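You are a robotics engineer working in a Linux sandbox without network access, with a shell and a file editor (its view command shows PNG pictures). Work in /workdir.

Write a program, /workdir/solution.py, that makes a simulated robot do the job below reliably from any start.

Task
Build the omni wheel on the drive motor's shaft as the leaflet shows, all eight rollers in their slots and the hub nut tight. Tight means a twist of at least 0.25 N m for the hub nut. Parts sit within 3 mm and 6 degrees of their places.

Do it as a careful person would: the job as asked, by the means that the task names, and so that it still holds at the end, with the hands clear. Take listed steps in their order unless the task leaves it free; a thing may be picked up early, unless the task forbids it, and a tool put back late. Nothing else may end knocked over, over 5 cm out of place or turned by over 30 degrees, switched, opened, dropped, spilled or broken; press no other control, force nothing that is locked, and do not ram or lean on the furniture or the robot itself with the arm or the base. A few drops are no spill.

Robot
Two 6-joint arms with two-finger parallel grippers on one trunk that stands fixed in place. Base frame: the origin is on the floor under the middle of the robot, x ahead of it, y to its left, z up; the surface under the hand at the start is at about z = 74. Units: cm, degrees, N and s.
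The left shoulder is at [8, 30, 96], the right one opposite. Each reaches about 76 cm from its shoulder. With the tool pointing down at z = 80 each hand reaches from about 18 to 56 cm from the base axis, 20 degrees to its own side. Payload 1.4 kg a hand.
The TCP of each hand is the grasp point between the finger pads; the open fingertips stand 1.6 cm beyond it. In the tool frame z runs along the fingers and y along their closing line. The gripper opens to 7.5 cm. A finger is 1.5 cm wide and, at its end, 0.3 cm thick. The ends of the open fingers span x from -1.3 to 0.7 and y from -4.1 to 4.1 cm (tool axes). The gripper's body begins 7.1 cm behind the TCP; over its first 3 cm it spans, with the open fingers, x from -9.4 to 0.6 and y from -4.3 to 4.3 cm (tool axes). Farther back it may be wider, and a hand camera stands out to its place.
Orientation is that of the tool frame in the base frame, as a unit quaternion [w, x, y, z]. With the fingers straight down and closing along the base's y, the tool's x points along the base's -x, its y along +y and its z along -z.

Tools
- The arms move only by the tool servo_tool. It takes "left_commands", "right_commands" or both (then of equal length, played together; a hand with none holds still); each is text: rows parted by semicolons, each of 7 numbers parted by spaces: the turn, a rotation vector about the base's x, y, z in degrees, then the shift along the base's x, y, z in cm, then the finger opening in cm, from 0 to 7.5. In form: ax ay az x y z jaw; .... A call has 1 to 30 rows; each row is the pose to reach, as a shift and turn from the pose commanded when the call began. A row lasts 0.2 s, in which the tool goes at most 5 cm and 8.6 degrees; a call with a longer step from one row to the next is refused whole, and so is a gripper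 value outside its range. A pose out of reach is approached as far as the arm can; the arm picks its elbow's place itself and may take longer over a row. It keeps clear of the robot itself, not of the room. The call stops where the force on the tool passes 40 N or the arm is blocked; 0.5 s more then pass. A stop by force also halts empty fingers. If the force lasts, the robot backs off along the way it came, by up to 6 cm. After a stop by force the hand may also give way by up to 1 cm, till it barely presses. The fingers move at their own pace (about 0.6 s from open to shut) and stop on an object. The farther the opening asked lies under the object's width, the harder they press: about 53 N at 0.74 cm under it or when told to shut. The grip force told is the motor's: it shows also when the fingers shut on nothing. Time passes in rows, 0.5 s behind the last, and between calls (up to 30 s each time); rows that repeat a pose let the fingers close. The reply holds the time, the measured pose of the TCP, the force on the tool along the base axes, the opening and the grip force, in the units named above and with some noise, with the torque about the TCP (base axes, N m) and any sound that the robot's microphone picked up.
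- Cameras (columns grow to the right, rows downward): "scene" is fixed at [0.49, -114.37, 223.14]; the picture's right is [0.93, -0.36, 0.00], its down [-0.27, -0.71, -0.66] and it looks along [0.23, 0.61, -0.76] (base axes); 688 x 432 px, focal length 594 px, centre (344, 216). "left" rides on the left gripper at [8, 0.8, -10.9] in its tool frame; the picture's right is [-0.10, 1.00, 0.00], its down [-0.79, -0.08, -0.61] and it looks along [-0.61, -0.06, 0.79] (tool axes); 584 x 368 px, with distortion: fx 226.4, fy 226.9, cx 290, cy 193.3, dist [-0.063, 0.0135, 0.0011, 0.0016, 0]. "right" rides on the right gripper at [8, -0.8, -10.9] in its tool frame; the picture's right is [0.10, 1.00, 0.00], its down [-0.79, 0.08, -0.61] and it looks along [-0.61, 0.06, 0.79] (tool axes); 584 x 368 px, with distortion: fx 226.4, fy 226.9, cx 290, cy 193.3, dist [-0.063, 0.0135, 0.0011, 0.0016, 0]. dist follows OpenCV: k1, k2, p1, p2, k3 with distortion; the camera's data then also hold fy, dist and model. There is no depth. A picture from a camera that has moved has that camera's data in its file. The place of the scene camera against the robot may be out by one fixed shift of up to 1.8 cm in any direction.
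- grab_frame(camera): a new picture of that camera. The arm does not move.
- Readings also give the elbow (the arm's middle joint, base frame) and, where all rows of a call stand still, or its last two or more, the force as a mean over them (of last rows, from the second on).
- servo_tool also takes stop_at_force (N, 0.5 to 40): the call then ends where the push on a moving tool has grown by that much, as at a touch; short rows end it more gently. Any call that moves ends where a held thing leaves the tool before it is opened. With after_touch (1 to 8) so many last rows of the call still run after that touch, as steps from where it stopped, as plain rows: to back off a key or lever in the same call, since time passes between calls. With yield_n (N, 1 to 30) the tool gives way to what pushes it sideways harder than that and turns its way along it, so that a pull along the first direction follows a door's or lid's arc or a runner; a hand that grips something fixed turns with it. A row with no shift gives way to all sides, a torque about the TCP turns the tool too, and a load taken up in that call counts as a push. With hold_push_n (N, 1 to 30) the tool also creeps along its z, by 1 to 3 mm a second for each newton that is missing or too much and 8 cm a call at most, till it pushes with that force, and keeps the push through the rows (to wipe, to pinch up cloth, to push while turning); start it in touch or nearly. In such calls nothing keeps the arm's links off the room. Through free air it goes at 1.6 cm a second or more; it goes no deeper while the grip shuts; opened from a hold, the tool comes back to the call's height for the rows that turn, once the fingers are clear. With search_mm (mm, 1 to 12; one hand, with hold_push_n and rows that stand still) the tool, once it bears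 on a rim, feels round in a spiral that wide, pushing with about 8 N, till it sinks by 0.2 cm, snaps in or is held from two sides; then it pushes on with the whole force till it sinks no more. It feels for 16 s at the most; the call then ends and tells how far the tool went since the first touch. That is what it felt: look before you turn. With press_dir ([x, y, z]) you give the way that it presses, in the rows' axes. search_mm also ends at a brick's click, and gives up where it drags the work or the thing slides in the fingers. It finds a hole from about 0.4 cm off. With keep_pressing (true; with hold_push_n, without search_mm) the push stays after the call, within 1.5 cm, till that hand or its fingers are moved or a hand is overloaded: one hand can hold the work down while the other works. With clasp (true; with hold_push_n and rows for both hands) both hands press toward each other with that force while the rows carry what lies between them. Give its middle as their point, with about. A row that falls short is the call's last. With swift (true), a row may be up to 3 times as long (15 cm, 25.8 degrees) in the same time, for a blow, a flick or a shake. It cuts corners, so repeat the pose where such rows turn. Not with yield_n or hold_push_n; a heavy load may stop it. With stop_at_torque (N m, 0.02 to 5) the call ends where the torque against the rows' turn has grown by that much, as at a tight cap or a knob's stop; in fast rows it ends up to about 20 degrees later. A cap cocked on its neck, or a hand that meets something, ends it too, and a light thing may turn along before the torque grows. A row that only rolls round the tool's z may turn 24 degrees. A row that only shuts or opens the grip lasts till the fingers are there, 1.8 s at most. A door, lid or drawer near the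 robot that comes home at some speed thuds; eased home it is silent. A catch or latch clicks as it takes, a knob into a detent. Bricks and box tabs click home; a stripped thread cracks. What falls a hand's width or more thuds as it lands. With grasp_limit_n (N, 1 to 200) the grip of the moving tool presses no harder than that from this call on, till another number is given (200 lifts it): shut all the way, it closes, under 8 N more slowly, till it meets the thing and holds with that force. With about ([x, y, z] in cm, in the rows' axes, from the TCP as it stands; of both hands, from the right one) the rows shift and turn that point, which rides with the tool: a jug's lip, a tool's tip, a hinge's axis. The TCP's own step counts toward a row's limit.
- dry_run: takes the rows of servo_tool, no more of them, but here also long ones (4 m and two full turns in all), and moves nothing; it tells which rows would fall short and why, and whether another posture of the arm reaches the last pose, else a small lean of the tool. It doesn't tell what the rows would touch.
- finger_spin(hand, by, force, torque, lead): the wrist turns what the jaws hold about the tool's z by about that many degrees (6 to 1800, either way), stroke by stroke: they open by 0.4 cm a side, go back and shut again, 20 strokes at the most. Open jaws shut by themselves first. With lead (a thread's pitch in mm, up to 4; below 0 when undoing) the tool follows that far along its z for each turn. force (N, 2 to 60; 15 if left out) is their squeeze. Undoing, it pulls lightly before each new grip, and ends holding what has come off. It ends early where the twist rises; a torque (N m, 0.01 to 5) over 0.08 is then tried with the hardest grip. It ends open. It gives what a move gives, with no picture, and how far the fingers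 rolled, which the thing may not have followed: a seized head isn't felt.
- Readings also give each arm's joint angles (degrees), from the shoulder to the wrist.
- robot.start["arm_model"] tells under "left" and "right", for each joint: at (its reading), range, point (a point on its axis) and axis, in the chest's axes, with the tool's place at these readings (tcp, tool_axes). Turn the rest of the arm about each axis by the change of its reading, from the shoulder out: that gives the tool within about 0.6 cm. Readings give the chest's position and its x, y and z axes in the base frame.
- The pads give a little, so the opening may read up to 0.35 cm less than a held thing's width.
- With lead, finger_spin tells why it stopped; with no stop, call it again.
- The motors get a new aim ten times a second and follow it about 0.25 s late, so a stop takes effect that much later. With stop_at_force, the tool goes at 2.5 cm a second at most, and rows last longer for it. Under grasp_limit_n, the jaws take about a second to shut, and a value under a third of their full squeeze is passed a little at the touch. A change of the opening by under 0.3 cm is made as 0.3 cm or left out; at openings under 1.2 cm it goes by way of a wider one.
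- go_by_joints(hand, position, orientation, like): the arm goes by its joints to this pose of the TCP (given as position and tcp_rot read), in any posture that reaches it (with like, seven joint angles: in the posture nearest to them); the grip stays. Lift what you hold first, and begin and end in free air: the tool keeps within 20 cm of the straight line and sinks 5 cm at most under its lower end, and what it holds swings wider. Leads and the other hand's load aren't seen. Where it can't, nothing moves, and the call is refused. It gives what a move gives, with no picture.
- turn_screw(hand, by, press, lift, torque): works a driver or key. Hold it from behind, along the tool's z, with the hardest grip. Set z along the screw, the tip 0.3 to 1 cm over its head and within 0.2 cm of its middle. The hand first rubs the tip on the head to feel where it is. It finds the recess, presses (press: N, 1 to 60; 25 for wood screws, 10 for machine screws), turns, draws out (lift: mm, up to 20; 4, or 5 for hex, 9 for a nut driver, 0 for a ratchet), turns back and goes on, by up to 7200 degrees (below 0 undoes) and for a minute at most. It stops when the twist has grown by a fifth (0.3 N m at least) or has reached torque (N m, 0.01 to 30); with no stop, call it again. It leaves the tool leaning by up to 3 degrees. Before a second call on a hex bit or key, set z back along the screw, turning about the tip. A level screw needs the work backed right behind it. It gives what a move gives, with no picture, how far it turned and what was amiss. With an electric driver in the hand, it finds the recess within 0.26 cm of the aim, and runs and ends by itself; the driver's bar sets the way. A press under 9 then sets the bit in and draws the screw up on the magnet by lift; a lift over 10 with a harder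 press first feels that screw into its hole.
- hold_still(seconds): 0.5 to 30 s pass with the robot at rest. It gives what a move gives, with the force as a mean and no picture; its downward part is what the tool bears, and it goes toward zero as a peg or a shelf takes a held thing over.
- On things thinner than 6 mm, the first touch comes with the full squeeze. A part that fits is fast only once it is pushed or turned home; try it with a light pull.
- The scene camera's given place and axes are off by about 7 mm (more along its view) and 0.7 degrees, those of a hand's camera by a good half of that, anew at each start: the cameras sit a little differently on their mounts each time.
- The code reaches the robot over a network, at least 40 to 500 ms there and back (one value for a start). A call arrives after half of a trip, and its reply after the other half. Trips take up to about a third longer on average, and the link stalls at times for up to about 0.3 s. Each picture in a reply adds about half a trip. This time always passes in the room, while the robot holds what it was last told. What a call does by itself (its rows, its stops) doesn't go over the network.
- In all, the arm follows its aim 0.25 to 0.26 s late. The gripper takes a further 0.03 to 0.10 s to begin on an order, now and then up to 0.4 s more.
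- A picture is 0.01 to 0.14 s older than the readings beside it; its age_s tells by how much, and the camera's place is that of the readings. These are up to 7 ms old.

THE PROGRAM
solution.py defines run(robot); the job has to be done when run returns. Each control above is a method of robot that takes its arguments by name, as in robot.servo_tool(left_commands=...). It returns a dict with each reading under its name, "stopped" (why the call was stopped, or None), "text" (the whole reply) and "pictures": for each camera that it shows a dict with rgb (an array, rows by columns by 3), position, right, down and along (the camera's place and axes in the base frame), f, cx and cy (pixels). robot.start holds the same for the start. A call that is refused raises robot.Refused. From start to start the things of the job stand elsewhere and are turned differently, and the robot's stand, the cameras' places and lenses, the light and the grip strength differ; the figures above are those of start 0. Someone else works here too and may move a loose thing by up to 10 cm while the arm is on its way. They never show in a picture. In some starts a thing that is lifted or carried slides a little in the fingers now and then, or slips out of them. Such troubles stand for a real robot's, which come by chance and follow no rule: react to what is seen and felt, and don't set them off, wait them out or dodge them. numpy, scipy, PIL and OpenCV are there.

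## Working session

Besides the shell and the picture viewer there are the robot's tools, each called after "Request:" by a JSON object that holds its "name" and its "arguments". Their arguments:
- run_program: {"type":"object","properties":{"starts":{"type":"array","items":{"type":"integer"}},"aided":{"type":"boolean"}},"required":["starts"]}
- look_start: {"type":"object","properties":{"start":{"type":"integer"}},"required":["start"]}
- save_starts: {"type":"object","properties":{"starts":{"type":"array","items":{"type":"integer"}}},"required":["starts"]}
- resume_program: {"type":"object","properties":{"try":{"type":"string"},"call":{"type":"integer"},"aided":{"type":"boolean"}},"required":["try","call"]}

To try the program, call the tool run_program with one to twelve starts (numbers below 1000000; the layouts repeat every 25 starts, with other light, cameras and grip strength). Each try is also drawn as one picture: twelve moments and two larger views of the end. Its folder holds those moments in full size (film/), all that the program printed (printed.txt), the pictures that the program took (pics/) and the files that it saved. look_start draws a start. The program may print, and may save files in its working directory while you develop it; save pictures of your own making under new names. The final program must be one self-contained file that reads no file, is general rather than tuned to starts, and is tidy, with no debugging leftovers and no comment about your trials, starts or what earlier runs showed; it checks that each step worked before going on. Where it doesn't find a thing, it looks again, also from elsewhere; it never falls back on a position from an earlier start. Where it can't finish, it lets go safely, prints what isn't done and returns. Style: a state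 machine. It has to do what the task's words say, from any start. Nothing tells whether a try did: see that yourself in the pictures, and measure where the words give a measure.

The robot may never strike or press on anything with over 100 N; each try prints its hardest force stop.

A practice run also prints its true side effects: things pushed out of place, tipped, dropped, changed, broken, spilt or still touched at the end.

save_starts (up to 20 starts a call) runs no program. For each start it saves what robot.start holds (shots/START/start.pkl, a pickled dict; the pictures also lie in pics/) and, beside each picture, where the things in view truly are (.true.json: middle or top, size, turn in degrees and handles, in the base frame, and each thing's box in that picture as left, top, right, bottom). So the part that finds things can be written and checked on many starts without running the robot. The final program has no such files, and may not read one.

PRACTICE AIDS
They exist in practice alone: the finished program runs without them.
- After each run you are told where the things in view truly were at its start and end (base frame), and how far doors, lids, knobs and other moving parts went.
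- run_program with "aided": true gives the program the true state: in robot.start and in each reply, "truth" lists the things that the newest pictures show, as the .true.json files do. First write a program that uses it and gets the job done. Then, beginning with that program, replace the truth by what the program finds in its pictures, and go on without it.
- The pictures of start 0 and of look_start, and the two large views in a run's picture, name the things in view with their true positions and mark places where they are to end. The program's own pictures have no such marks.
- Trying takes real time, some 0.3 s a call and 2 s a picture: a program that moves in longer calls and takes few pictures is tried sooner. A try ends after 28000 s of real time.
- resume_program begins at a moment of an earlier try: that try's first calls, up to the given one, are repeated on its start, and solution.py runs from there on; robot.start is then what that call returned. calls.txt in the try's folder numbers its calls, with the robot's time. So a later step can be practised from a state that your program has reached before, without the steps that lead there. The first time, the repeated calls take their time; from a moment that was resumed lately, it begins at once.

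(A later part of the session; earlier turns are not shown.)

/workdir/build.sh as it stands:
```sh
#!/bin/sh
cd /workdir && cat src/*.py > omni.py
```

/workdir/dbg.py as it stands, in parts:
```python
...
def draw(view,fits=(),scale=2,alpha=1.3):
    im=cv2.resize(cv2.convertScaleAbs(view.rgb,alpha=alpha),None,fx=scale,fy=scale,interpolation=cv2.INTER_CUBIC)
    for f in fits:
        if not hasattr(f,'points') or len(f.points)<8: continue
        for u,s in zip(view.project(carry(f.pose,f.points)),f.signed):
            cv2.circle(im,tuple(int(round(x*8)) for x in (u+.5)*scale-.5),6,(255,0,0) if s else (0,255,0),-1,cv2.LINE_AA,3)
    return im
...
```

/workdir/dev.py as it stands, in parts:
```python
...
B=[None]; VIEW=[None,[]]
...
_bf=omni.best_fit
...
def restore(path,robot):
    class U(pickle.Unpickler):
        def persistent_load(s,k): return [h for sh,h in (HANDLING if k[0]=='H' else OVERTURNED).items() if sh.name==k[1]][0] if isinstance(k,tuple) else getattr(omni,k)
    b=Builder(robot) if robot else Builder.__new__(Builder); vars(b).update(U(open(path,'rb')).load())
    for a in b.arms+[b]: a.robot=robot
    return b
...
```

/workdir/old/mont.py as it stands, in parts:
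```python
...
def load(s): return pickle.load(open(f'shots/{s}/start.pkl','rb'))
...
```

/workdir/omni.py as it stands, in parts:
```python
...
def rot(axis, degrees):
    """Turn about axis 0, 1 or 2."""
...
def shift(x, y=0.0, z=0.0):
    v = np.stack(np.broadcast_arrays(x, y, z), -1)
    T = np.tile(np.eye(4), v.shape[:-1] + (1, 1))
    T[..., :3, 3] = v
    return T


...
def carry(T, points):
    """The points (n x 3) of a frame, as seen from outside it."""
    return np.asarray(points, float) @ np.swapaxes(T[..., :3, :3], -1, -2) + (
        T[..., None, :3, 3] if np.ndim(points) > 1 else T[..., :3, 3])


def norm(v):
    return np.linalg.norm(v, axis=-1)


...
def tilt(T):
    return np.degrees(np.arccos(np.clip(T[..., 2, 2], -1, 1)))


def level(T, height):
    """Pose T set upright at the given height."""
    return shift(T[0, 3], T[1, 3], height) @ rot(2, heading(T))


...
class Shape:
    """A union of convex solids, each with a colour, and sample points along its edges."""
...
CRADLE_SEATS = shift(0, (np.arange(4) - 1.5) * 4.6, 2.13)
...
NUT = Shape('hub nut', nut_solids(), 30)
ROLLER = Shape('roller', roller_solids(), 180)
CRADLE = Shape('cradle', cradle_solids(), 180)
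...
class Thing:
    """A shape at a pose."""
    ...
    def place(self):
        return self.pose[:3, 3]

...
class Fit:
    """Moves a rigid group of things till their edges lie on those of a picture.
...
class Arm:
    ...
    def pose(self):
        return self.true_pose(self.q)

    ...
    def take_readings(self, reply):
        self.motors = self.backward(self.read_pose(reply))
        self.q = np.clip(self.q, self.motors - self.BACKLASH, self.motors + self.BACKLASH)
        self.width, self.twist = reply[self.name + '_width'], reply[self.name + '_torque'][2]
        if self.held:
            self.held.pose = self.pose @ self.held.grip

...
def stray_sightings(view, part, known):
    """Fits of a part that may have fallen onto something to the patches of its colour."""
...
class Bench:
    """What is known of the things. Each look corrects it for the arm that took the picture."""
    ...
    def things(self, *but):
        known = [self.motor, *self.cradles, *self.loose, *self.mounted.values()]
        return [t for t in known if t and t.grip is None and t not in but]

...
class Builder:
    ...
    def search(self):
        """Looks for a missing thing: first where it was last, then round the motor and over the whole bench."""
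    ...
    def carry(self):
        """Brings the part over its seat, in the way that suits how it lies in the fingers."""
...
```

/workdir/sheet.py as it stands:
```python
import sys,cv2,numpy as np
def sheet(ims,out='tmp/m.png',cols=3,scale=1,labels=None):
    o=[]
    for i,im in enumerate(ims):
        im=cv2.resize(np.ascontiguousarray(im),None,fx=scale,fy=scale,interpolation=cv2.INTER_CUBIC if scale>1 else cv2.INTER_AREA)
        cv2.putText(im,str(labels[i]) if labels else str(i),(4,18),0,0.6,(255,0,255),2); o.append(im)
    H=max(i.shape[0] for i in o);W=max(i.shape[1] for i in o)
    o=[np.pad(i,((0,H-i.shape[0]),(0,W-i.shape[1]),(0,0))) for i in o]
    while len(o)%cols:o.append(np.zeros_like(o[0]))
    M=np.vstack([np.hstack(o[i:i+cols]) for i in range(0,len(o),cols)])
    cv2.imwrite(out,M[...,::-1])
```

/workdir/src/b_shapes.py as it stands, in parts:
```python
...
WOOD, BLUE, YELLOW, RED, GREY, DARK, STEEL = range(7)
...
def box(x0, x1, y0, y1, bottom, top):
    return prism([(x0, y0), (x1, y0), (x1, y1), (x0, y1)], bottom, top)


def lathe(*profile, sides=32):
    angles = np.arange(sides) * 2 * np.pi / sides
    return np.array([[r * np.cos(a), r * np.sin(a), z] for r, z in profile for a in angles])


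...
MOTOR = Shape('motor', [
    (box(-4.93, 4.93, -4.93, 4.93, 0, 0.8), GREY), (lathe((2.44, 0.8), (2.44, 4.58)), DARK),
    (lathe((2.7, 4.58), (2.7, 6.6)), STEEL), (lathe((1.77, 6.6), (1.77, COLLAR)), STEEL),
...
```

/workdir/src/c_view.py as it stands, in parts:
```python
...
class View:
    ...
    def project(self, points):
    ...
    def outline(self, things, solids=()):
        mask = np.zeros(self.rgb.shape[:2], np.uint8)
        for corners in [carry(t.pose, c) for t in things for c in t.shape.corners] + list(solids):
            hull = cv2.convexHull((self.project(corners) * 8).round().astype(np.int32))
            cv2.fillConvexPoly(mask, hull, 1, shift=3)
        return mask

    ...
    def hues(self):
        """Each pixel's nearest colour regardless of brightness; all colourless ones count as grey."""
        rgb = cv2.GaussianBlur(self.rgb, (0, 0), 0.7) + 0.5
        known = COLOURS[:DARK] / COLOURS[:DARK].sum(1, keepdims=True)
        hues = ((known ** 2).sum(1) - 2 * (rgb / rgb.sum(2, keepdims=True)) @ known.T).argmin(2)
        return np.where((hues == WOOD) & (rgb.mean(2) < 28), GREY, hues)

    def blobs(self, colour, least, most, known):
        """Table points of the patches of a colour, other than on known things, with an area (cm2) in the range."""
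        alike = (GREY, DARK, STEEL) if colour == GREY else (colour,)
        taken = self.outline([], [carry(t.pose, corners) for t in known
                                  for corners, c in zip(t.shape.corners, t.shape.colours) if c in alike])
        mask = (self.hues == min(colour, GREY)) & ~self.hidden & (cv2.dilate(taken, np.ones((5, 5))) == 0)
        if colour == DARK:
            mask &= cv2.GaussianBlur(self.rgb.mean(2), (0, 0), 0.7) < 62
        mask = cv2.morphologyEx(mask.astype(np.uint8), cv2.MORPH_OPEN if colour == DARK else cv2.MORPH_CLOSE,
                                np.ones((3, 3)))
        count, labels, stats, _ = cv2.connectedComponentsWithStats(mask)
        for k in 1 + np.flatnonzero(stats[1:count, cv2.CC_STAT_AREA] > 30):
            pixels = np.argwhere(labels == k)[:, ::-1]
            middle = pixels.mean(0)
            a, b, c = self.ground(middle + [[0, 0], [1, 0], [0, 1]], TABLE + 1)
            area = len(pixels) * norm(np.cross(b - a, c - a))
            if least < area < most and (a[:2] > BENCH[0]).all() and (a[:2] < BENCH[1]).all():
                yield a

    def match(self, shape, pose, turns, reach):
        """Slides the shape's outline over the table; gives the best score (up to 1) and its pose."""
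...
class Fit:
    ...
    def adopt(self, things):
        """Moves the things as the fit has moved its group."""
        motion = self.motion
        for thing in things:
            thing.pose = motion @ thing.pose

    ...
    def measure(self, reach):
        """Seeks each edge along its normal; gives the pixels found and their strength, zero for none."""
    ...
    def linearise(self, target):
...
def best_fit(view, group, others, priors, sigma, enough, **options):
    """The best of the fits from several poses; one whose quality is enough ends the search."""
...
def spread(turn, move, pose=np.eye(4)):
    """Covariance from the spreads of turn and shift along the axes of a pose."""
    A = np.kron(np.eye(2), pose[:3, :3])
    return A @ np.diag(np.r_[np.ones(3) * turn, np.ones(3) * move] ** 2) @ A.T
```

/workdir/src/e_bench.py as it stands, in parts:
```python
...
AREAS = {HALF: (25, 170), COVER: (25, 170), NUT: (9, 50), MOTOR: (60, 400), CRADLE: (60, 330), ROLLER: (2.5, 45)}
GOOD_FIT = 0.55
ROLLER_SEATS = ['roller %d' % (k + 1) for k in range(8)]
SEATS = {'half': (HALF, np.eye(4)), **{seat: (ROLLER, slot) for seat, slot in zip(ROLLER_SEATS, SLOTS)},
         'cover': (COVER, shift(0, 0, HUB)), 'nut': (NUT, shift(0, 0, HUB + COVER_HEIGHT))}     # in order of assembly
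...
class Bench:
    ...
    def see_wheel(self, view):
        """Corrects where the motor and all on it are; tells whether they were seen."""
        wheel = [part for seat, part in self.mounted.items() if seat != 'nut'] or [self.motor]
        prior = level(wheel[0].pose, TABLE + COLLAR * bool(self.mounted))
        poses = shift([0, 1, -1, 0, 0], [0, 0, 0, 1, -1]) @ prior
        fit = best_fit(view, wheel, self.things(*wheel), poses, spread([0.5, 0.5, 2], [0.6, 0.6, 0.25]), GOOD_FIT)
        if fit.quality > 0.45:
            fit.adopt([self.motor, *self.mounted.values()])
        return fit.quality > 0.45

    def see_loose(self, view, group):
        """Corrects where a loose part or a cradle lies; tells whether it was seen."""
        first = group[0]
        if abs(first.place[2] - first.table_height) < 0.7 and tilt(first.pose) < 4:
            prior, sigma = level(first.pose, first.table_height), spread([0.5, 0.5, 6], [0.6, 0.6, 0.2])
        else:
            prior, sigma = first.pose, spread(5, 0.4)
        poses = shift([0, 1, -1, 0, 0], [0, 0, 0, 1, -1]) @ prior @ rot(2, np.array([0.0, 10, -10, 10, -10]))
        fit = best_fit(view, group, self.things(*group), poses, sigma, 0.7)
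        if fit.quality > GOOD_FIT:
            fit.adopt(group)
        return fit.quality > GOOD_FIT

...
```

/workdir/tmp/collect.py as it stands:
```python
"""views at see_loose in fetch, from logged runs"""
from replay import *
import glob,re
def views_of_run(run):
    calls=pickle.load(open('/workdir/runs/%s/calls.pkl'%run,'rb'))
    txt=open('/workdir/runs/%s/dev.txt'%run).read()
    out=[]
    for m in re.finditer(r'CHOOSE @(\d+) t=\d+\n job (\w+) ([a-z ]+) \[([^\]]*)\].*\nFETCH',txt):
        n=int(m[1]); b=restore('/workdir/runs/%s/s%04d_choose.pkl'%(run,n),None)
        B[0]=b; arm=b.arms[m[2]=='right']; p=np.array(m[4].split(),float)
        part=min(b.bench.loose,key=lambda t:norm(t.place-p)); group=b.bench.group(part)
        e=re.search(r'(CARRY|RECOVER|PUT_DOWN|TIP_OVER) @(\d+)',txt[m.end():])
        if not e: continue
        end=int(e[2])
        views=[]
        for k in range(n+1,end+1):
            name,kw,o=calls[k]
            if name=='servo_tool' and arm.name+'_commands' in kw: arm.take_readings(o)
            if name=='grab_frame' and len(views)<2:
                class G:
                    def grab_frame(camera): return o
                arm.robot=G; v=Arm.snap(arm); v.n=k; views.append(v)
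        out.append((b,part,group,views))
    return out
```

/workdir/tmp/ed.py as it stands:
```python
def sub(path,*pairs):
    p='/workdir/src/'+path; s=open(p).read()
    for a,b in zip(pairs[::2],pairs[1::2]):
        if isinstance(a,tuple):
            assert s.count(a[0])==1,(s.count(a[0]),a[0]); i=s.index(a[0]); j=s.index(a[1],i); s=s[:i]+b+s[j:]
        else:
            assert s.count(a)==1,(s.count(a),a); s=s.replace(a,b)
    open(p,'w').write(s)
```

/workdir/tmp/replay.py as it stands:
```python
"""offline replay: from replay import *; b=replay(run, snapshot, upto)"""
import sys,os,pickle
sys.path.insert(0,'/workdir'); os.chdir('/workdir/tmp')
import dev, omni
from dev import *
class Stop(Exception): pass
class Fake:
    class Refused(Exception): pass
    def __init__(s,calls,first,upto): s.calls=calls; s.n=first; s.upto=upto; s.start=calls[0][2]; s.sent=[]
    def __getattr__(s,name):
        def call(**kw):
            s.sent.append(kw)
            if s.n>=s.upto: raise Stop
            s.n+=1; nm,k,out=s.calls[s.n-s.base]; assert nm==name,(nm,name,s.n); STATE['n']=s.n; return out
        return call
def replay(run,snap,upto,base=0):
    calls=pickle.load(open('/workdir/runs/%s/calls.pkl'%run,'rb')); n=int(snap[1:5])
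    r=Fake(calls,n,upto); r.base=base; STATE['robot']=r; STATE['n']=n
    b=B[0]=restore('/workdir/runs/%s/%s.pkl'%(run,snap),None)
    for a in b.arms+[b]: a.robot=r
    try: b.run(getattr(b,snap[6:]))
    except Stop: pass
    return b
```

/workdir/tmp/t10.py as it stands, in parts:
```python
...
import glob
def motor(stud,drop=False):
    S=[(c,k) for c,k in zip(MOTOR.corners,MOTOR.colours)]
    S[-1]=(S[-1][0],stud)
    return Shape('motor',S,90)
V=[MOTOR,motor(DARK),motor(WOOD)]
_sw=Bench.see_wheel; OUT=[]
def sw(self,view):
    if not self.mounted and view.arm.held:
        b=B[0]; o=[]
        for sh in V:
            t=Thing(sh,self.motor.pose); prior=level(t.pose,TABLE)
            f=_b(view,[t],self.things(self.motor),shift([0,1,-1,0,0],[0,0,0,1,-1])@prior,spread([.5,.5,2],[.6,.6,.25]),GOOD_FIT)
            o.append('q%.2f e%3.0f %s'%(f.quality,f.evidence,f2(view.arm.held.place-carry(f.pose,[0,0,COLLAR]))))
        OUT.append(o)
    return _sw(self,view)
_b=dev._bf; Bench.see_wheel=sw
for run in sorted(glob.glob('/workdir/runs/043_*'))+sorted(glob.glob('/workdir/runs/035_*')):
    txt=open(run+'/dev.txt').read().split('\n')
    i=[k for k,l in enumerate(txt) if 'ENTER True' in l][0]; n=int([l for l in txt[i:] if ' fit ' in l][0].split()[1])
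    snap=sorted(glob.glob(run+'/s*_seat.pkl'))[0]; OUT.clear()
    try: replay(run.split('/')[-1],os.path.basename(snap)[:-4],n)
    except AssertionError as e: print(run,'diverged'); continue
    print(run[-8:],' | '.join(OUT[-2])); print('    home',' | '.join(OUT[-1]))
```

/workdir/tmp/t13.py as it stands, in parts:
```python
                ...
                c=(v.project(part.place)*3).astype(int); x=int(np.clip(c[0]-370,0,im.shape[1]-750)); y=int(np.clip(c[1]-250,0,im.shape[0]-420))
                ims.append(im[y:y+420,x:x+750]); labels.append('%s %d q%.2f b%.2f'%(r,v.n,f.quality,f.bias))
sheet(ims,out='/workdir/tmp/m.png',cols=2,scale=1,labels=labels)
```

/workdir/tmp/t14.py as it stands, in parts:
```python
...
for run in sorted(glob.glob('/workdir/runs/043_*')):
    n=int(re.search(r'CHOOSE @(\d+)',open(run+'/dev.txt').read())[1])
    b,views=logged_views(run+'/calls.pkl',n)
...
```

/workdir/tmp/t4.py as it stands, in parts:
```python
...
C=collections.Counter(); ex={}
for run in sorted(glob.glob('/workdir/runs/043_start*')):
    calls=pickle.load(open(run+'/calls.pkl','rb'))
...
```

```bash
cd /workdir/tmp && python3 - <<'E'
s=open('replay.py').read()
s=s.replace("""            s.n+=1; nm,k,out=s.calls[s.n-s.base]; assert nm==name,(nm,name,s.n); STATE['n']=s.n; return out
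""","""            if name=='servo_tool' and s.calls[s.n+1-s.base][0]!=name:
                return [c for c in s.calls[:s.n+1-s.base] if c[0]==name][-1][2]
            while True:
                s.n+=1; nm,k,out=s.calls[s.n-s.base]; STATE['n']=s.n
                if nm==name: return out
                for a in B[0].arms:
                    if a.name+'_commands' in k: a.take_readings(out)
""")
open('replay.py','w').write(s)
s=open('t10.py').read()
s=s.replace("V=[MOTOR,motor(DARK),motor(WOOD)]","V=[MOTOR,motor(STEEL)]").replace("+sorted(glob.glob('/workdir/runs/035_*'))","+sorted(glob.glob('/workdir/runs/035_*'))[:8]")
open('t10.py','w').write(s)
E
python3 t10.py 2>&1 | grep -E "home|diverged|Error"
```

```text
    home q0.86 e 35 [-0.14 -0.00 -0.10] | q0.85 e 33 [-0.13 -0.07 -0.11]
    home q0.83 e 33 [-0.23 0.02 0.06] | q0.85 e 33 [-0.25 -0.05 0.08]
    home q0.79 e 28 [-0.25 0.04 0.09] | q0.78 e 29 [-0.23 -0.00 0.06]
    home q0.85 e 35 [-0.22 -0.04 -0.00] | q0.85 e 35 [-0.23 -0.08 0.01]
    home q0.83 e 29 [-0.24 0.01 0.12] | q0.81 e 24 [-0.25 -0.06 0.13]
    home q0.78 e 24 [-0.14 0.00 0.25] | q0.78 e 21 [-0.17 -0.08 0.29]
    home q0.80 e 38 [-0.21 0.02 0.03] | q0.79 e 32 [-0.18 -0.04 -0.02]
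    home q0.73 e 22 [-0.27 -0.00 0.13] | q0.69 e 18 [-0.27 -0.08 0.13]
    home q0.69 e 42 [-0.03 -0.04 0.10] | q0.69 e 40 [0.03 -0.14 0.02]
    home q0.72 e 26 [-0.34 0.00 0.07] | q0.66 e 18 [-0.33 -0.08 0.05]
    home q0.83 e 35 [-0.16 0.02 0.01] | q0.82 e 32 [-0.16 -0.04 0.01]
    home q0.76 e 28 [-0.22 -0.04 -0.06] | q0.70 e 22 [-0.22 -0.09 -0.06]
    home q0.83 e 35 [-0.23 -0.01 0.02] | q0.79 e 30 [-0.27 -0.04 0.08]
    home q0.76 e 32 [-0.18 -0.03 -0.07] | q0.72 e 28 [-0.16 -0.06 -0.10]
    home q0.72 e 23 [-0.21 0.03 -0.07] | q0.68 e 18 [-0.29 0.10 0.04]
    home q0.81 e 34 [-0.15 -0.01 -0.05] | q0.79 e 30 [-0.17 0.05 0.00]
    home q0.83 e 38 [-0.22 -0.01 0.06] | q0.83 e 35 [-0.17 0.06 0.01]
    home q0.75 e 32 [-0.19 -0.01 -0.10] | q0.69 e 25 [-0.23 0.05 -0.07]
    home q0.69 e 30 [-0.42 -0.01 0.11] | q0.57 e 11 [-0.33 -0.22 0.17]
    home q0.76 e 53 [-0.02 0.03 0.06] | q0.62 e  5 [-0.40 -0.01 0.08]
```

```bash
cd /workdir/tmp && cat > t15.py <<'E'
from replay import *
import glob
from sheet import sheet
_sw=Bench.see_wheel; OUT=[]
def sw(self,view):
    if not self.mounted and view.arm.held:
        t=Thing(MOTOR,self.motor.pose); prior=level(t.pose,TABLE)
        f=_b(view,[t],self.things(self.motor),shift([0,1,-1,0,0],[0,0,0,1,-1])@prior,spread([.5,.5,2],[.6,.6,.25]),GOOD_FIT)
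        OUT.append((view,f))
    return _sw(self,view)
_b=dev._bf; Bench.see_wheel=sw
ims=[];labels=[]
for r in sys.argv[1:]:
    run='/workdir/runs/043_start'+r
    txt=open(run+'/dev.txt').read().split('\n')
    i=[k for k,l in enumerate(txt) if 'ENTER True' in l][0]; n=int([l for l in txt[i:] if ' fit ' in l][0].split()[1])
    snap=sorted(glob.glob(run+'/s*_seat.pkl'))[0]; OUT.clear()
    replay(run.split('/')[-1],os.path.basename(snap)[:-4],n)
    for v,f in OUT[-2:]:
        im=cv2.resize(cv2.convertScaleAbs(v.rgb,alpha=1.4),None,fx=4,fy=4,interpolation=cv2.INTER_CUBIC)
        t,s=f.measure(2); miss,_=f.linearise(t)
        U=v.project(carry(f.pose,f.points))
        for u,sg,ok in zip(U,f.signed,(s>0)&(abs(miss)<1)):
            cv2.circle(im,tuple(int(round(x*8)) for x in (u+.5)*4-.5),10,((0,255,0) if ok else (255,0,0)) if sg else (0,120,255),-1,cv2.LINE_AA,3)
        c=(U.mean(0)*4).astype(int); x=int(np.clip(c[0]-375,0,im.shape[1]-750)); y=int(np.clip(c[1]-270,0,im.shape[0]-600))
        ims.append(im[y:y+600,x:x+750]); labels.append('%s %d q%.2f b%.2f'%(r,v.n,f.quality,f.bias))
sheet(ims,out='/workdir/tmp/m.png',cols=2,scale=1,labels=labels)
E
python3 t15.py 101 109
```

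```text
(no output)
```

View /workdir/tmp/m.png

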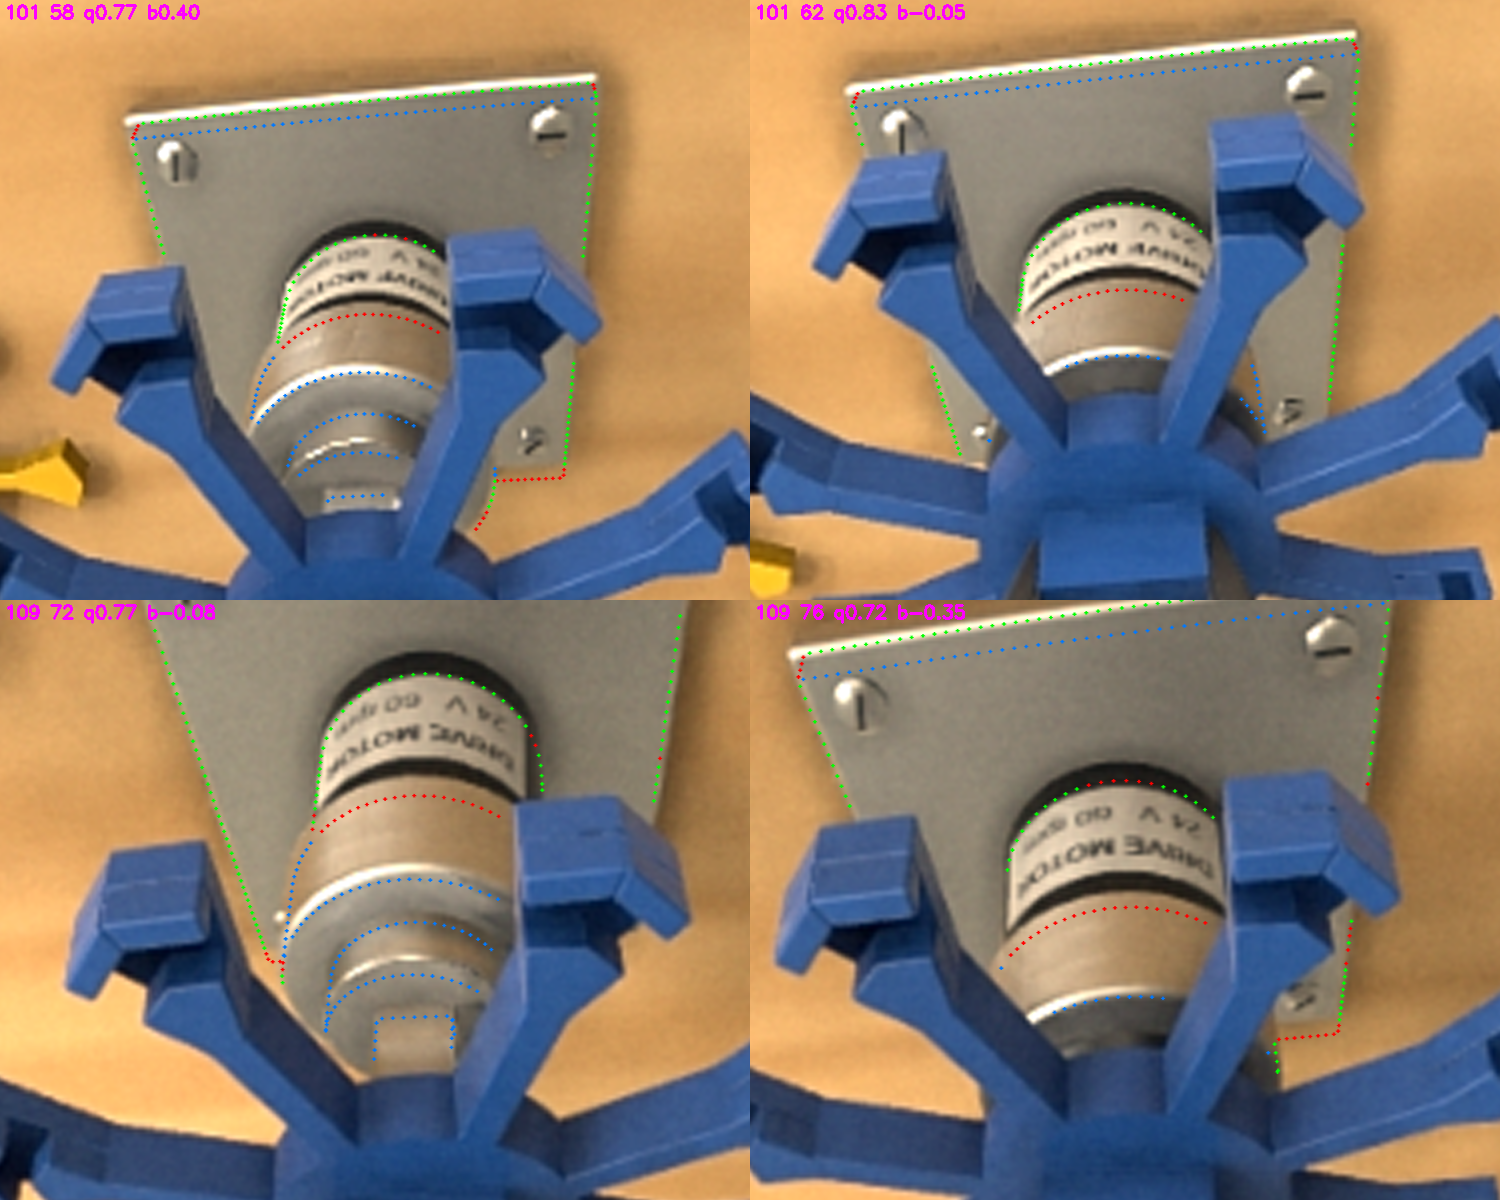

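```bash
cd /workdir/tmp && cat > e1.py <<'E'
from ed import sub
sub('b_shapes.py',"(box(-4.93, 4.93, -4.93, 4.93, 0, 0.8), GREY)","(box(-4.93, 4.93, -4.93, 4.93, 0, 0.8), STEEL)")
sub('c_view.py',"alike = (GREY, DARK, STEEL) if colour == GREY else (colour,)","alike = (GREY, DARK, STEEL) if colour in (GREY, STEEL) else (colour,)")
E
python3 e1.py && ../build.sh && (python3 t14.py new > t14_new.txt & python3 t10.py 2>&1 | grep -E "home|diverged|Error"; wait) 2>&1 | tail -22; cat t14_new.txt
```

```text
    home q0.80 e 36 [0.02 0.02 0.04] | q0.78 e 32 [0.02 0.10 0.04]
    home q0.81 e 44 [-0.01 0.00 0.07] | q0.80 e 34 [-0.01 -0.07 0.07]
    home q0.77 e 64 [0.04 -0.02 0.04] | q0.73 e 59 [-0.00 -0.05 0.10]
    home q0.78 e 63 [0.01 -0.06 0.05] | q0.78 e 59 [0.03 -0.12 0.03]
    home q0.79 e 61 [0.06 -0.00 0.13] | q0.74 e 52 [0.06 -0.08 0.12]
    home q0.74 e 58 [0.08 -0.03 0.28] | q0.74 e 56 [0.12 -0.13 0.22]
    home q0.76 e 43 [-0.03 0.00 0.09] | q0.75 e 37 [-0.02 -0.08 0.10]
    home q0.70 e 19 [-0.18 -0.04 0.24] | q0.75 e 28 [-0.29 -0.12 0.42]
    home q0.79 e 56 [0.04 -0.02 0.03] | q0.73 e 47 [0.03 -0.09 0.04]
    home q0.59 e  8 [-0.41 -0.01 0.19] | q0.57 e  7 [-0.41 -0.12 0.21]
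    home q0.80 e 33 [-0.00 0.01 0.09] | q0.77 e 30 [-0.04 -0.04 0.13]
    home q0.62 e  8 [-0.25 -0.08 0.19] | q0.57 e  2 [-0.34 -0.11 0.22]
    home q0.78 e 59 [0.06 -0.05 0.01] | q0.78 e 57 [0.05 -0.12 0.01]
    home q0.70 e 18 [-0.33 -0.05 0.28] | q0.65 e 12 [-0.32 -0.16 0.32]
    home q0.68 e 21 [-0.13 0.04 0.13] | q0.69 e 23 [-0.15 0.02 0.15]
    home q0.77 e 56 [0.03 -0.02 0.01] | q0.73 e 51 [0.02 -0.06 0.02]
    home q0.79 e 59 [0.03 -0.03 0.05] | q0.73 e 47 [0.03 -0.01 0.05]
    home q0.59 e 13 [-0.40 0.02 0.22] | q0.59 e 11 [-0.39 0.10 0.23]
    home q0.89 e 48 [0.12 -0.03 -0.08] | q0.79 e 38 [0.06 -0.06 -0.04]
    home q0.66 e 14 [-0.33 -0.01 0.23] | q0.68 e 18 [-0.38 0.01 0.27]
new 100 cost 177 n 55 per 3.22 rms 0.09 (5) motor q 0.80 cradle q 0.90 0
new 101 cost 235 n 55 per 4.28 rms 0.17 (4) motor q 0.80 cradle q 0.92 0
new 102 cost 125 n 55 per 2.27 rms 0.10 (5) motor q 0.81 cradle q 0.92 0
new 103 cost 140 n 58 per 2.41 rms 0.17 (5) motor q 0.79 cradle q 0.91 0
new 104 cost 141 n 54 per 2.62 rms 0.14 (5) motor q 0.79 cradle q 0.86 0
new 105 cost 148 n 57 per 2.60 rms 0.19 (5) motor q 0.79 cradle q 0.89 0
new 106 cost 180 n 51 per 3.52 rms 0.21 (5) motor q 0.81 cradle q 0.93 0
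new 107 cost 163 n 53 per 3.08 rms 0.19 (5) motor q 0.80 cradle q 0.90 0
new 108 cost 179 n 53 per 3.39 rms 0.14 (5) motor q 0.79 cradle q 0.90 0
new 109 cost 139 n 47 per 2.96 rms 0.12 (4) motor q 0.82 cradle q 0.93 0
new 111 cost 258 n 55 per 4.69 rms 0.24 (5) motor q 0.81 cradle q 0.91 0
new 113 cost 214 n 59 per 3.62 rms 0.11 (5) motor q 0.82 cradle q 0.91 0
new mean [ 3.22 54.33  0.16]
```

```bash
cd /workdir/tmp && python3 t15.py 113 109
```

```text
(no output)
```

View /workdir/tmp/m.png

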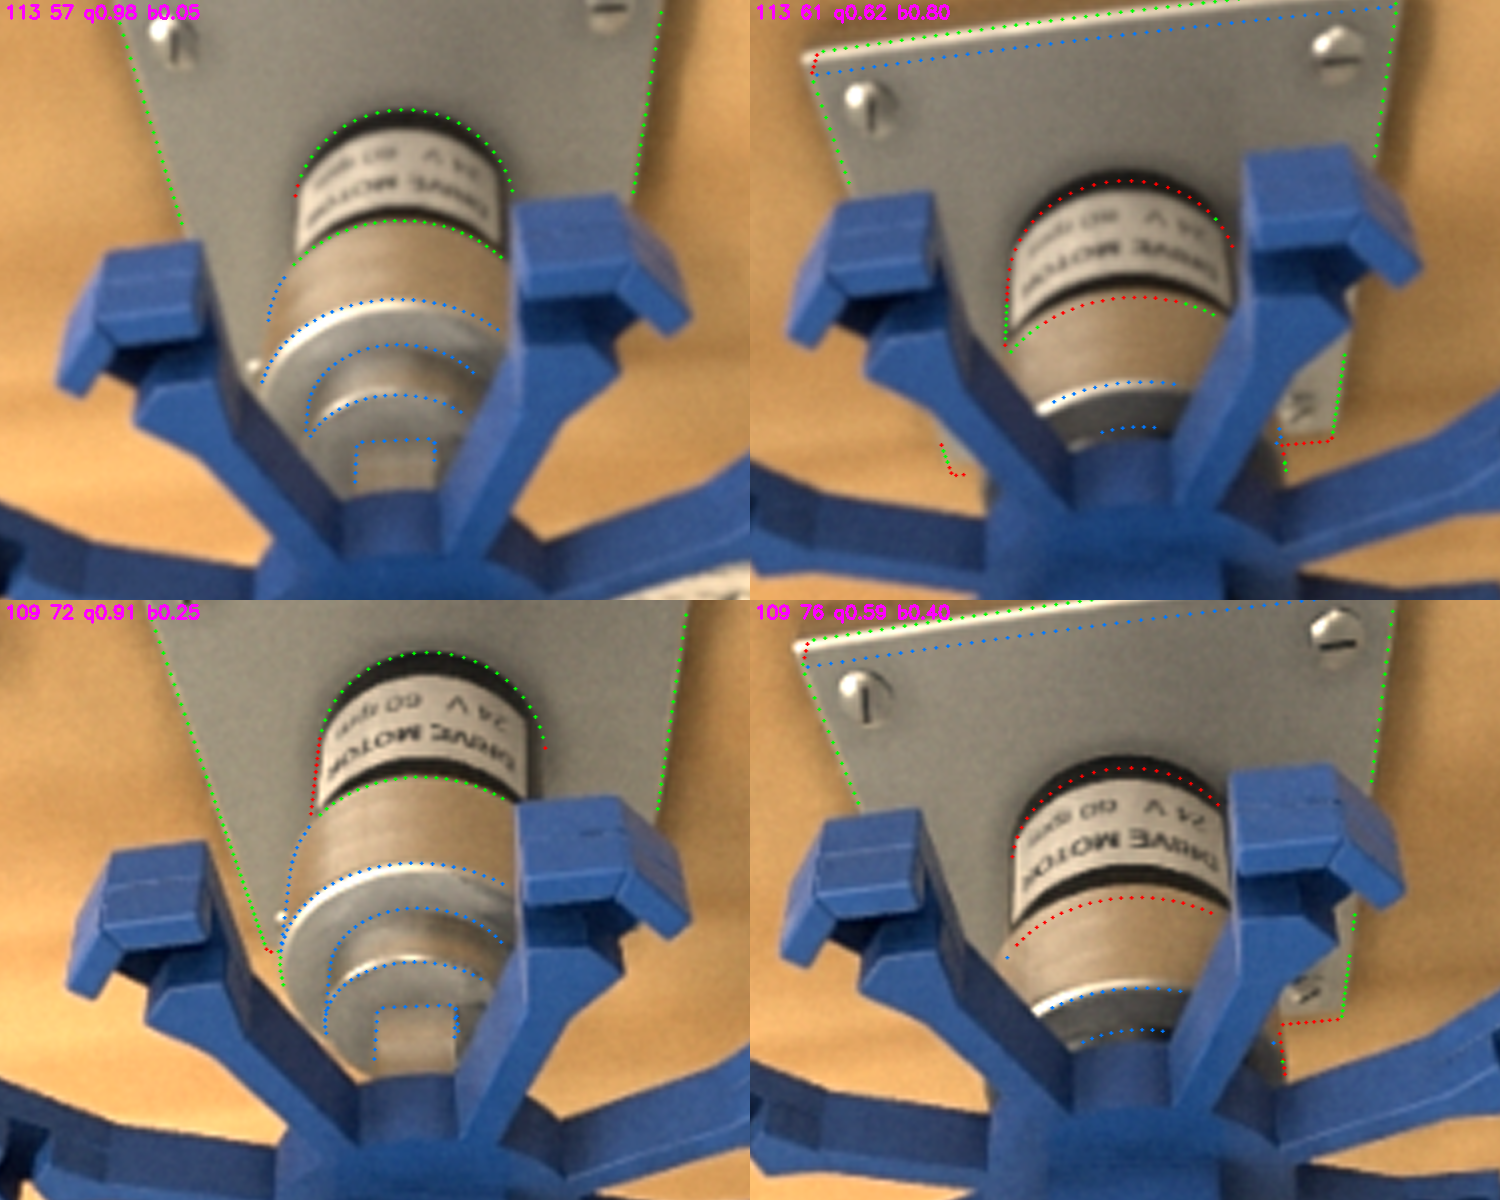

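```bash
cd /workdir/tmp && python3 - <<'E'
s=open('t10.py').read()
i=s.index('def motor'); j=s.index('_sw=')
s=s[:i]+'''def motor(w,z):
    S=[(c,k) for c,k in zip(MOTOR.corners,MOTOR.colours)]
    return Shape('motor',[(box(-w,w,-w,w,z,.8),STEEL),(box(-w,w,-w,w,0,z),WOOD)]+S[1:],90)
V=[motor(4.93,.7),motor(5,.7),motor(4.97,.6)]
'''+s[j:]
s=s.replace("print(run[-8:],' | '.join(OUT[-2])); ","").replace("'q%.2f e%3.0f %s'%(f.quality,f.evidence,","'q%.2f e%3.0f b%.2f %s'%(f.quality,f.evidence,f.bias,")
open('t10b.py','w').write(s)
E
python3 t10b.py 2>&1 | grep -E "home|diverged|Error"
```

```text
    home q0.95 e 38 b0.02 [-0.01 0.01 0.03] | q0.94 e 39 b0.00 [-0.15 0.01 0.27] | q0.96 e 40 b0.08 [-0.11 0.01 0.20]
    home q0.92 e 37 b0.09 [-0.04 0.02 0.09] | q0.92 e 39 b-0.02 [-0.16 0.03 0.29] | q0.95 e 41 b0.12 [-0.15 0.03 0.25]
    home q0.89 e 37 b0.09 [-0.01 0.01 0.07] | q0.84 e 37 b-0.05 [-0.12 0.02 0.25] | q0.86 e 38 b0.12 [-0.10 0.02 0.21]
    home q0.90 e 36 b-0.01 [-0.01 -0.04 0.04] | q0.87 e 39 b0.01 [-0.16 -0.03 0.28] | q0.89 e 39 b0.05 [-0.11 -0.03 0.20]
    home q0.86 e 32 b-0.13 [0.08 0.02 0.06] | q0.89 e 38 b-0.10 [-0.10 0.02 0.34] | q0.88 e 38 b0.03 [-0.07 0.02 0.29]
    home q0.77 e 34 b0.26 [-0.02 0.01 0.39] | q0.84 e 36 b-0.15 [-0.06 0.00 0.47] | q0.82 e 35 b0.03 [-0.04 0.00 0.44]
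    home q0.90 e 40 b0.15 [-0.05 0.02 0.12] | q0.87 e 42 b-0.07 [-0.13 0.03 0.26] | q0.88 e 42 b0.06 [-0.11 0.03 0.22]
    home q0.90 e 39 b0.03 [-0.02 -0.03 0.05] | q0.93 e 44 b-0.26 [-0.10 -0.02 0.18] | q0.90 e 43 b-0.13 [-0.07 -0.02 0.13]
    home q0.89 e 37 b-0.10 [0.07 -0.00 -0.06] | q0.93 e 39 b-0.17 [-0.05 -0.00 0.17] | q0.93 e 38 b0.01 [-0.04 -0.00 0.13]
    home q0.93 e 45 b-0.09 [-0.06 -0.02 0.06] | q0.95 e 48 b-0.22 [-0.19 0.00 0.22] | q0.94 e 56 b-0.23 [-0.10 0.01 0.12]
    home q0.97 e 40 b0.15 [-0.02 0.01 0.11] | q0.95 e 41 b-0.07 [-0.11 0.02 0.26] | q0.95 e 43 b0.06 [-0.08 0.02 0.21]
    home q0.85 e 39 b-0.12 [0.05 -0.06 -0.04] | q0.84 e 41 b-0.18 [-0.12 -0.04 0.18] | q0.84 e 41 b-0.05 [-0.09 -0.05 0.13]
    home q0.87 e 35 b0.01 [0.02 -0.03 0.01] | q0.88 e 39 b-0.09 [-0.11 -0.01 0.23] | q0.88 e 38 b0.03 [-0.08 -0.02 0.17]
    home q0.94 e 44 b0.07 [-0.06 -0.04 0.08] | q0.89 e 44 b-0.15 [-0.16 -0.03 0.23] | q0.91 e 46 b-0.04 [-0.12 -0.03 0.17]
    home q0.84 e 37 b-0.14 [0.05 0.02 -0.03] | q0.92 e 43 b-0.32 [-0.07 0.03 0.15] | q0.90 e 41 b-0.14 [-0.05 0.03 0.11]
    home q0.90 e 39 b0.18 [-0.07 -0.01 0.10] | q0.90 e 42 b-0.05 [-0.15 -0.00 0.25] | q0.88 e 42 b0.10 [-0.13 -0.00 0.21]
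    home q0.90 e 40 b0.14 [-0.05 -0.01 0.12] | q0.92 e 45 b-0.04 [-0.14 -0.00 0.28] | q0.89 e 44 b0.11 [-0.13 -0.00 0.25]
    home q0.88 e 39 b-0.00 [-0.06 0.01 0.05] | q0.91 e 45 b-0.27 [-0.16 -0.01 0.21] | q0.86 e 43 b-0.07 [-0.16 -0.00 0.17]
    home q0.89 e 48 b-0.60 [0.12 -0.03 -0.08] | q0.95 e 54 b-0.62 [-0.07 -0.02 0.12] | q0.93 e 54 b-0.46 [-0.04 -0.03 0.08]
    home q0.89 e 50 b-0.06 [0.02 0.02 0.00] | q0.94 e 54 b-0.40 [-0.07 0.03 0.12] | q0.92 e 68 b-0.03 [-0.10 0.02 0.12]
```

```bash
cd /workdir/tmp && cat > e1.py <<'E'
from ed import sub
sub('b_shapes.py',"""    (box(-4.93, 4.93, -4.93, 4.93, 0, 0.8), STEEL), (lathe((2.44, 0.8), (2.44, 4.58)), DARK),
""","""    (box(-4.93, 4.93, -4.93, 4.93, 0.7, 0.8), STEEL),
    (box(-4.93, 4.93, -4.93, 4.93, 0, 0.7), WOOD),        # the plate's sides mirror the table
    (lathe((2.44, 0.8), (2.44, 4.58)), DARK),
""")
E
python3 e1.py && ../build.sh && python3 t14.py new
```

```text
new 100 cost 152 n 55 per 2.77 rms 0.05 (5) motor q 0.84 cradle q 0.90 0
new 101 cost 239 n 55 per 4.34 rms 0.13 (4) motor q 0.83 cradle q 0.92 0
new 102 cost 145 n 57 per 2.54 rms 0.06 (5) motor q 0.83 cradle q 0.90 0
new 103 cost 135 n 58 per 2.32 rms 0.13 (5) motor q 0.78 cradle q 0.91 0
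new 104 cost 133 n 54 per 2.47 rms 0.09 (5) motor q 0.79 cradle q 0.86 0
new 105 cost 145 n 57 per 2.55 rms 0.16 (5) motor q 0.82 cradle q 0.89 0
new 106 cost 159 n 51 per 3.11 rms 0.17 (5) motor q 0.85 cradle q 0.93 0
new 107 cost 151 n 53 per 2.85 rms 0.14 (5) motor q 0.84 cradle q 0.90 0
new 108 cost 184 n 54 per 3.41 rms 0.11 (5) motor q 0.78 cradle q 0.90 0
new 109 cost 121 n 47 per 2.58 rms 0.07 (4) motor q 0.84 cradle q 0.93 0
new 111 cost 265 n 56 per 4.74 rms 0.22 (5) motor q 0.83 cradle q 0.91 0
new 113 cost 202 n 60 per 3.37 rms 0.07 (5) motor q 0.83 cradle q 0.91 0
new mean [ 3.09 54.75  0.12]
```

```bash
cd /workdir/tmp && cat > e1.py <<'E'
from ed import sub
sub('e_bench.py',("        if abs(first.place[2] - first.table_height) < 0.7","        if fit.quality > GOOD_FIT:\n            fit.adopt(group)"),
"""        if first.place[2] < first.table_height + 0.7 and tilt(first.pose) < 4:
            prior, sigma = level(first.pose, first.table_height), spread([0.5, 0.5, 6], [0.6, 0.6, 0.2])
        else:
            prior, sigma = first.pose, spread(5, 0.4)
        turns = rot(2, np.array([10.0, -10, 10, -10]) * (first.shape is NUT))
        poses = [prior, view.match(first.shape, prior, [0], 25)[1], *SIDESTEPS @ prior @ turns]
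        fit = best_fit(view, group, self.things(*group), poses, sigma, 0.8)
""",
"        poses = shift([0, 1, -1, 0, 0], [0, 0, 0, 1, -1]) @ prior\n","        poses = [prior, *SIDESTEPS @ prior]\n",
"GOOD_FIT = 0.55\n","GOOD_FIT = 0.55\nSIDESTEPS = shift([1, -1, 0, 0], [0, 0, 1, -1])\n")
E
python3 e1.py && ../build.sh && cat > t16.py <<'E'
from collect import *
dev.flush=lambda:None
res=[]
def dark(view,T):
    m=(view.outline([],[carry(T,ROLLER.corners[0]*.8)])>0)&~view.hidden
    if m.sum()<10: return np.nan,np.nan
    return ((view.hues[m]==GREY)&(view.rgb[m].mean(1)<62)).mean(), view.rgb[m].mean()
for run in sorted(glob.glob('/workdir/runs/043_*'))[int(sys.argv[1])::2]:
    if '102' in run: continue
    for b,part,group,views in views_of_run(os.path.basename(run)):
        if group[0].shape is not CRADLE: continue
        for v in views[:1]:
            if not b.bench.see_loose(v,group): continue
            for k,seat in enumerate(CRADLE_SEATS):
                T=group[0].pose@seat; there=[t for t in group[1:] if norm(t.place-T[:3,3])<1]
                f=Fit(v,[Thing(ROLLER,T)],b.bench.things(*there),T,spread([.5,4,4],[.08,.3,.3],T),ranges=(8,5,3,2,2))
                if f.seen>8: res.append((int(run[-3:]),v.n,k,len(there),f.quality,f.seen,f.evidence,f.evidence/f.seen,*dark(v,f.pose)))
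np.save('t16_%s.npy'%sys.argv[1],res)
E
(python3 t16.py 0 & python3 t16.py 1; wait) 2>&1 | tail -5; python3 -c "
import numpy as np
np.set_printoptions(precision=2,suppress=True,linewidth=200)
a=np.vstack([np.load('t16_0.npy'),np.load('t16_1.npy')])
for p in (1,0):
    s=a[a[:,3]==p]; print(p,len(s)); print(np.nanpercentile(s[:,4:],[0,2,10,50,90,98,100],axis=0))
"
```

```text
1 231
[[ 0.57 19.99  5.08  0.21  0.72 20.3 ]
 [ 0.73 22.3   8.41  0.35  0.76 26.8 ]
 [ 0.79 23.37 10.93  0.44  0.83 31.31]
 [ 0.89 25.38 15.31  0.61  0.9  41.33]
 [ 0.96 28.16 19.35  0.75  0.96 52.71]
 [ 0.98 30.6  21.81  0.79  0.98 58.72]
 [ 1.   35.44 23.93  0.86  0.99 60.94]]
0 133
[[  0.08  19.51 -12.27  -0.44   0.    26.6 ]
 [  0.09  20.92 -11.19  -0.44   0.    38.12]
 [  0.12  21.99  -9.48  -0.38   0.04  48.67]
 [  0.24  24.21  -6.17  -0.25   0.29  71.  ]
 [  0.38  26.47  -2.19  -0.09   0.8   83.73]
 [  0.47  28.18   0.17   0.01   0.92  96.77]
 [  0.53  33.63   1.03   0.04   0.95 100.58]]
```

```bash
cd /workdir/tmp && cat > t17.py <<'E'
from replay import *
import glob,re
from sheet import sheet
dev.flush=lambda:None
def dark(view,T):
    m=(view.outline([],[carry(T,ROLLER.corners[0]*.8)])>0)&~view.hidden
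    if m.sum()<10: return np.nan
    return ((view.hues[m]==GREY)&(view.rgb[m].mean(1)<62)).mean()
res=[]; ims=[]
got=[]
def bf(view,group,*a,**k):
    f=dev._bf(view,group,*a,**k); got.append(f); return f
omni.best_fit=bf
for run in sys.argv[2:]:
    calls=pickle.load(open('/workdir/runs/%s/calls.pkl'%run,'rb')); txt=open('/workdir/runs/%s/dev.txt'%run).read()
    for m in re.finditer(r'CHOOSE @(\d+) t=\d+\nSEARCH',txt):
        n=int(m[1]); b=B[0]=restore('/workdir/runs/%s/s%04d_choose.pkl'%(run,n),None)
        group=b.bench.missing[0]
        if group[0].shape is not ROLLER: continue
        e=re.search(r'(CHOOSE|RECOVER) @(\d+)',txt[m.end():]); end=int(e[2]) if e else len(calls)-1
        for k in range(n+1,min(end,n+45)+1):
            name,kw,o=calls[k]
            for arm in b.arms:
                if name=='servo_tool' and arm.name+'_commands' in kw: arm.take_readings(o)
            if name=='grab_frame':
                class G:
                    def grab_frame(camera): return o
                arm=b.arms[kw['camera']=='right']; arm.robot=G; v=Arm.snap(arm); got.clear()
                stray_sightings(v,group[0],b.bench.things())
                for f in got:
                    if f.quality>.6 and f.seen>8:
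                        u=v.project(f.pose[:3,3]).astype(int); im=np.pad(draw(v,[f],3),((150,150),(150,150),(0,0)))[u[1]*3+50:u[1]*3+250,u[0]*3+50:u[0]*3+250]
                        if im.shape[:2]==(200,200): res.append((f.evidence/f.seen,'%d q%.2f n%.0f r%.2f d%.2f'%(k,f.quality,f.seen,f.evidence/f.seen,dark(v,f.pose)),im))
pickle.dump(res,open('t17_%s.pkl'%sys.argv[1],'wb'))
E
(python3 t17.py a 043_start102 & python3 t17.py b 037_start0 037_start1; wait) 2>&1 | tail -5; cat > t17v.py <<'E'
import pickle,cv2,numpy as np
res=sorted(pickle.load(open('t17_a.pkl','rb'))+pickle.load(open('t17_b.pkl','rb')),key=lambda r:-r[0]); print(len(res))
T=[]
for r,l,im in res[:48]:
    im=im.copy(); im[:16]=0; cv2.putText(im,l,(1,12),0,.4,(255,255,255),1); T.append(im)
T+=[T[0]*0]*(-len(T)%8)
cv2.imwrite('m.png',np.vstack([np.hstack(T[k:k+8]) for k in range(0,len(T),8)])[...,::-1])
E
python3 t17v.py
```

```text
168
```

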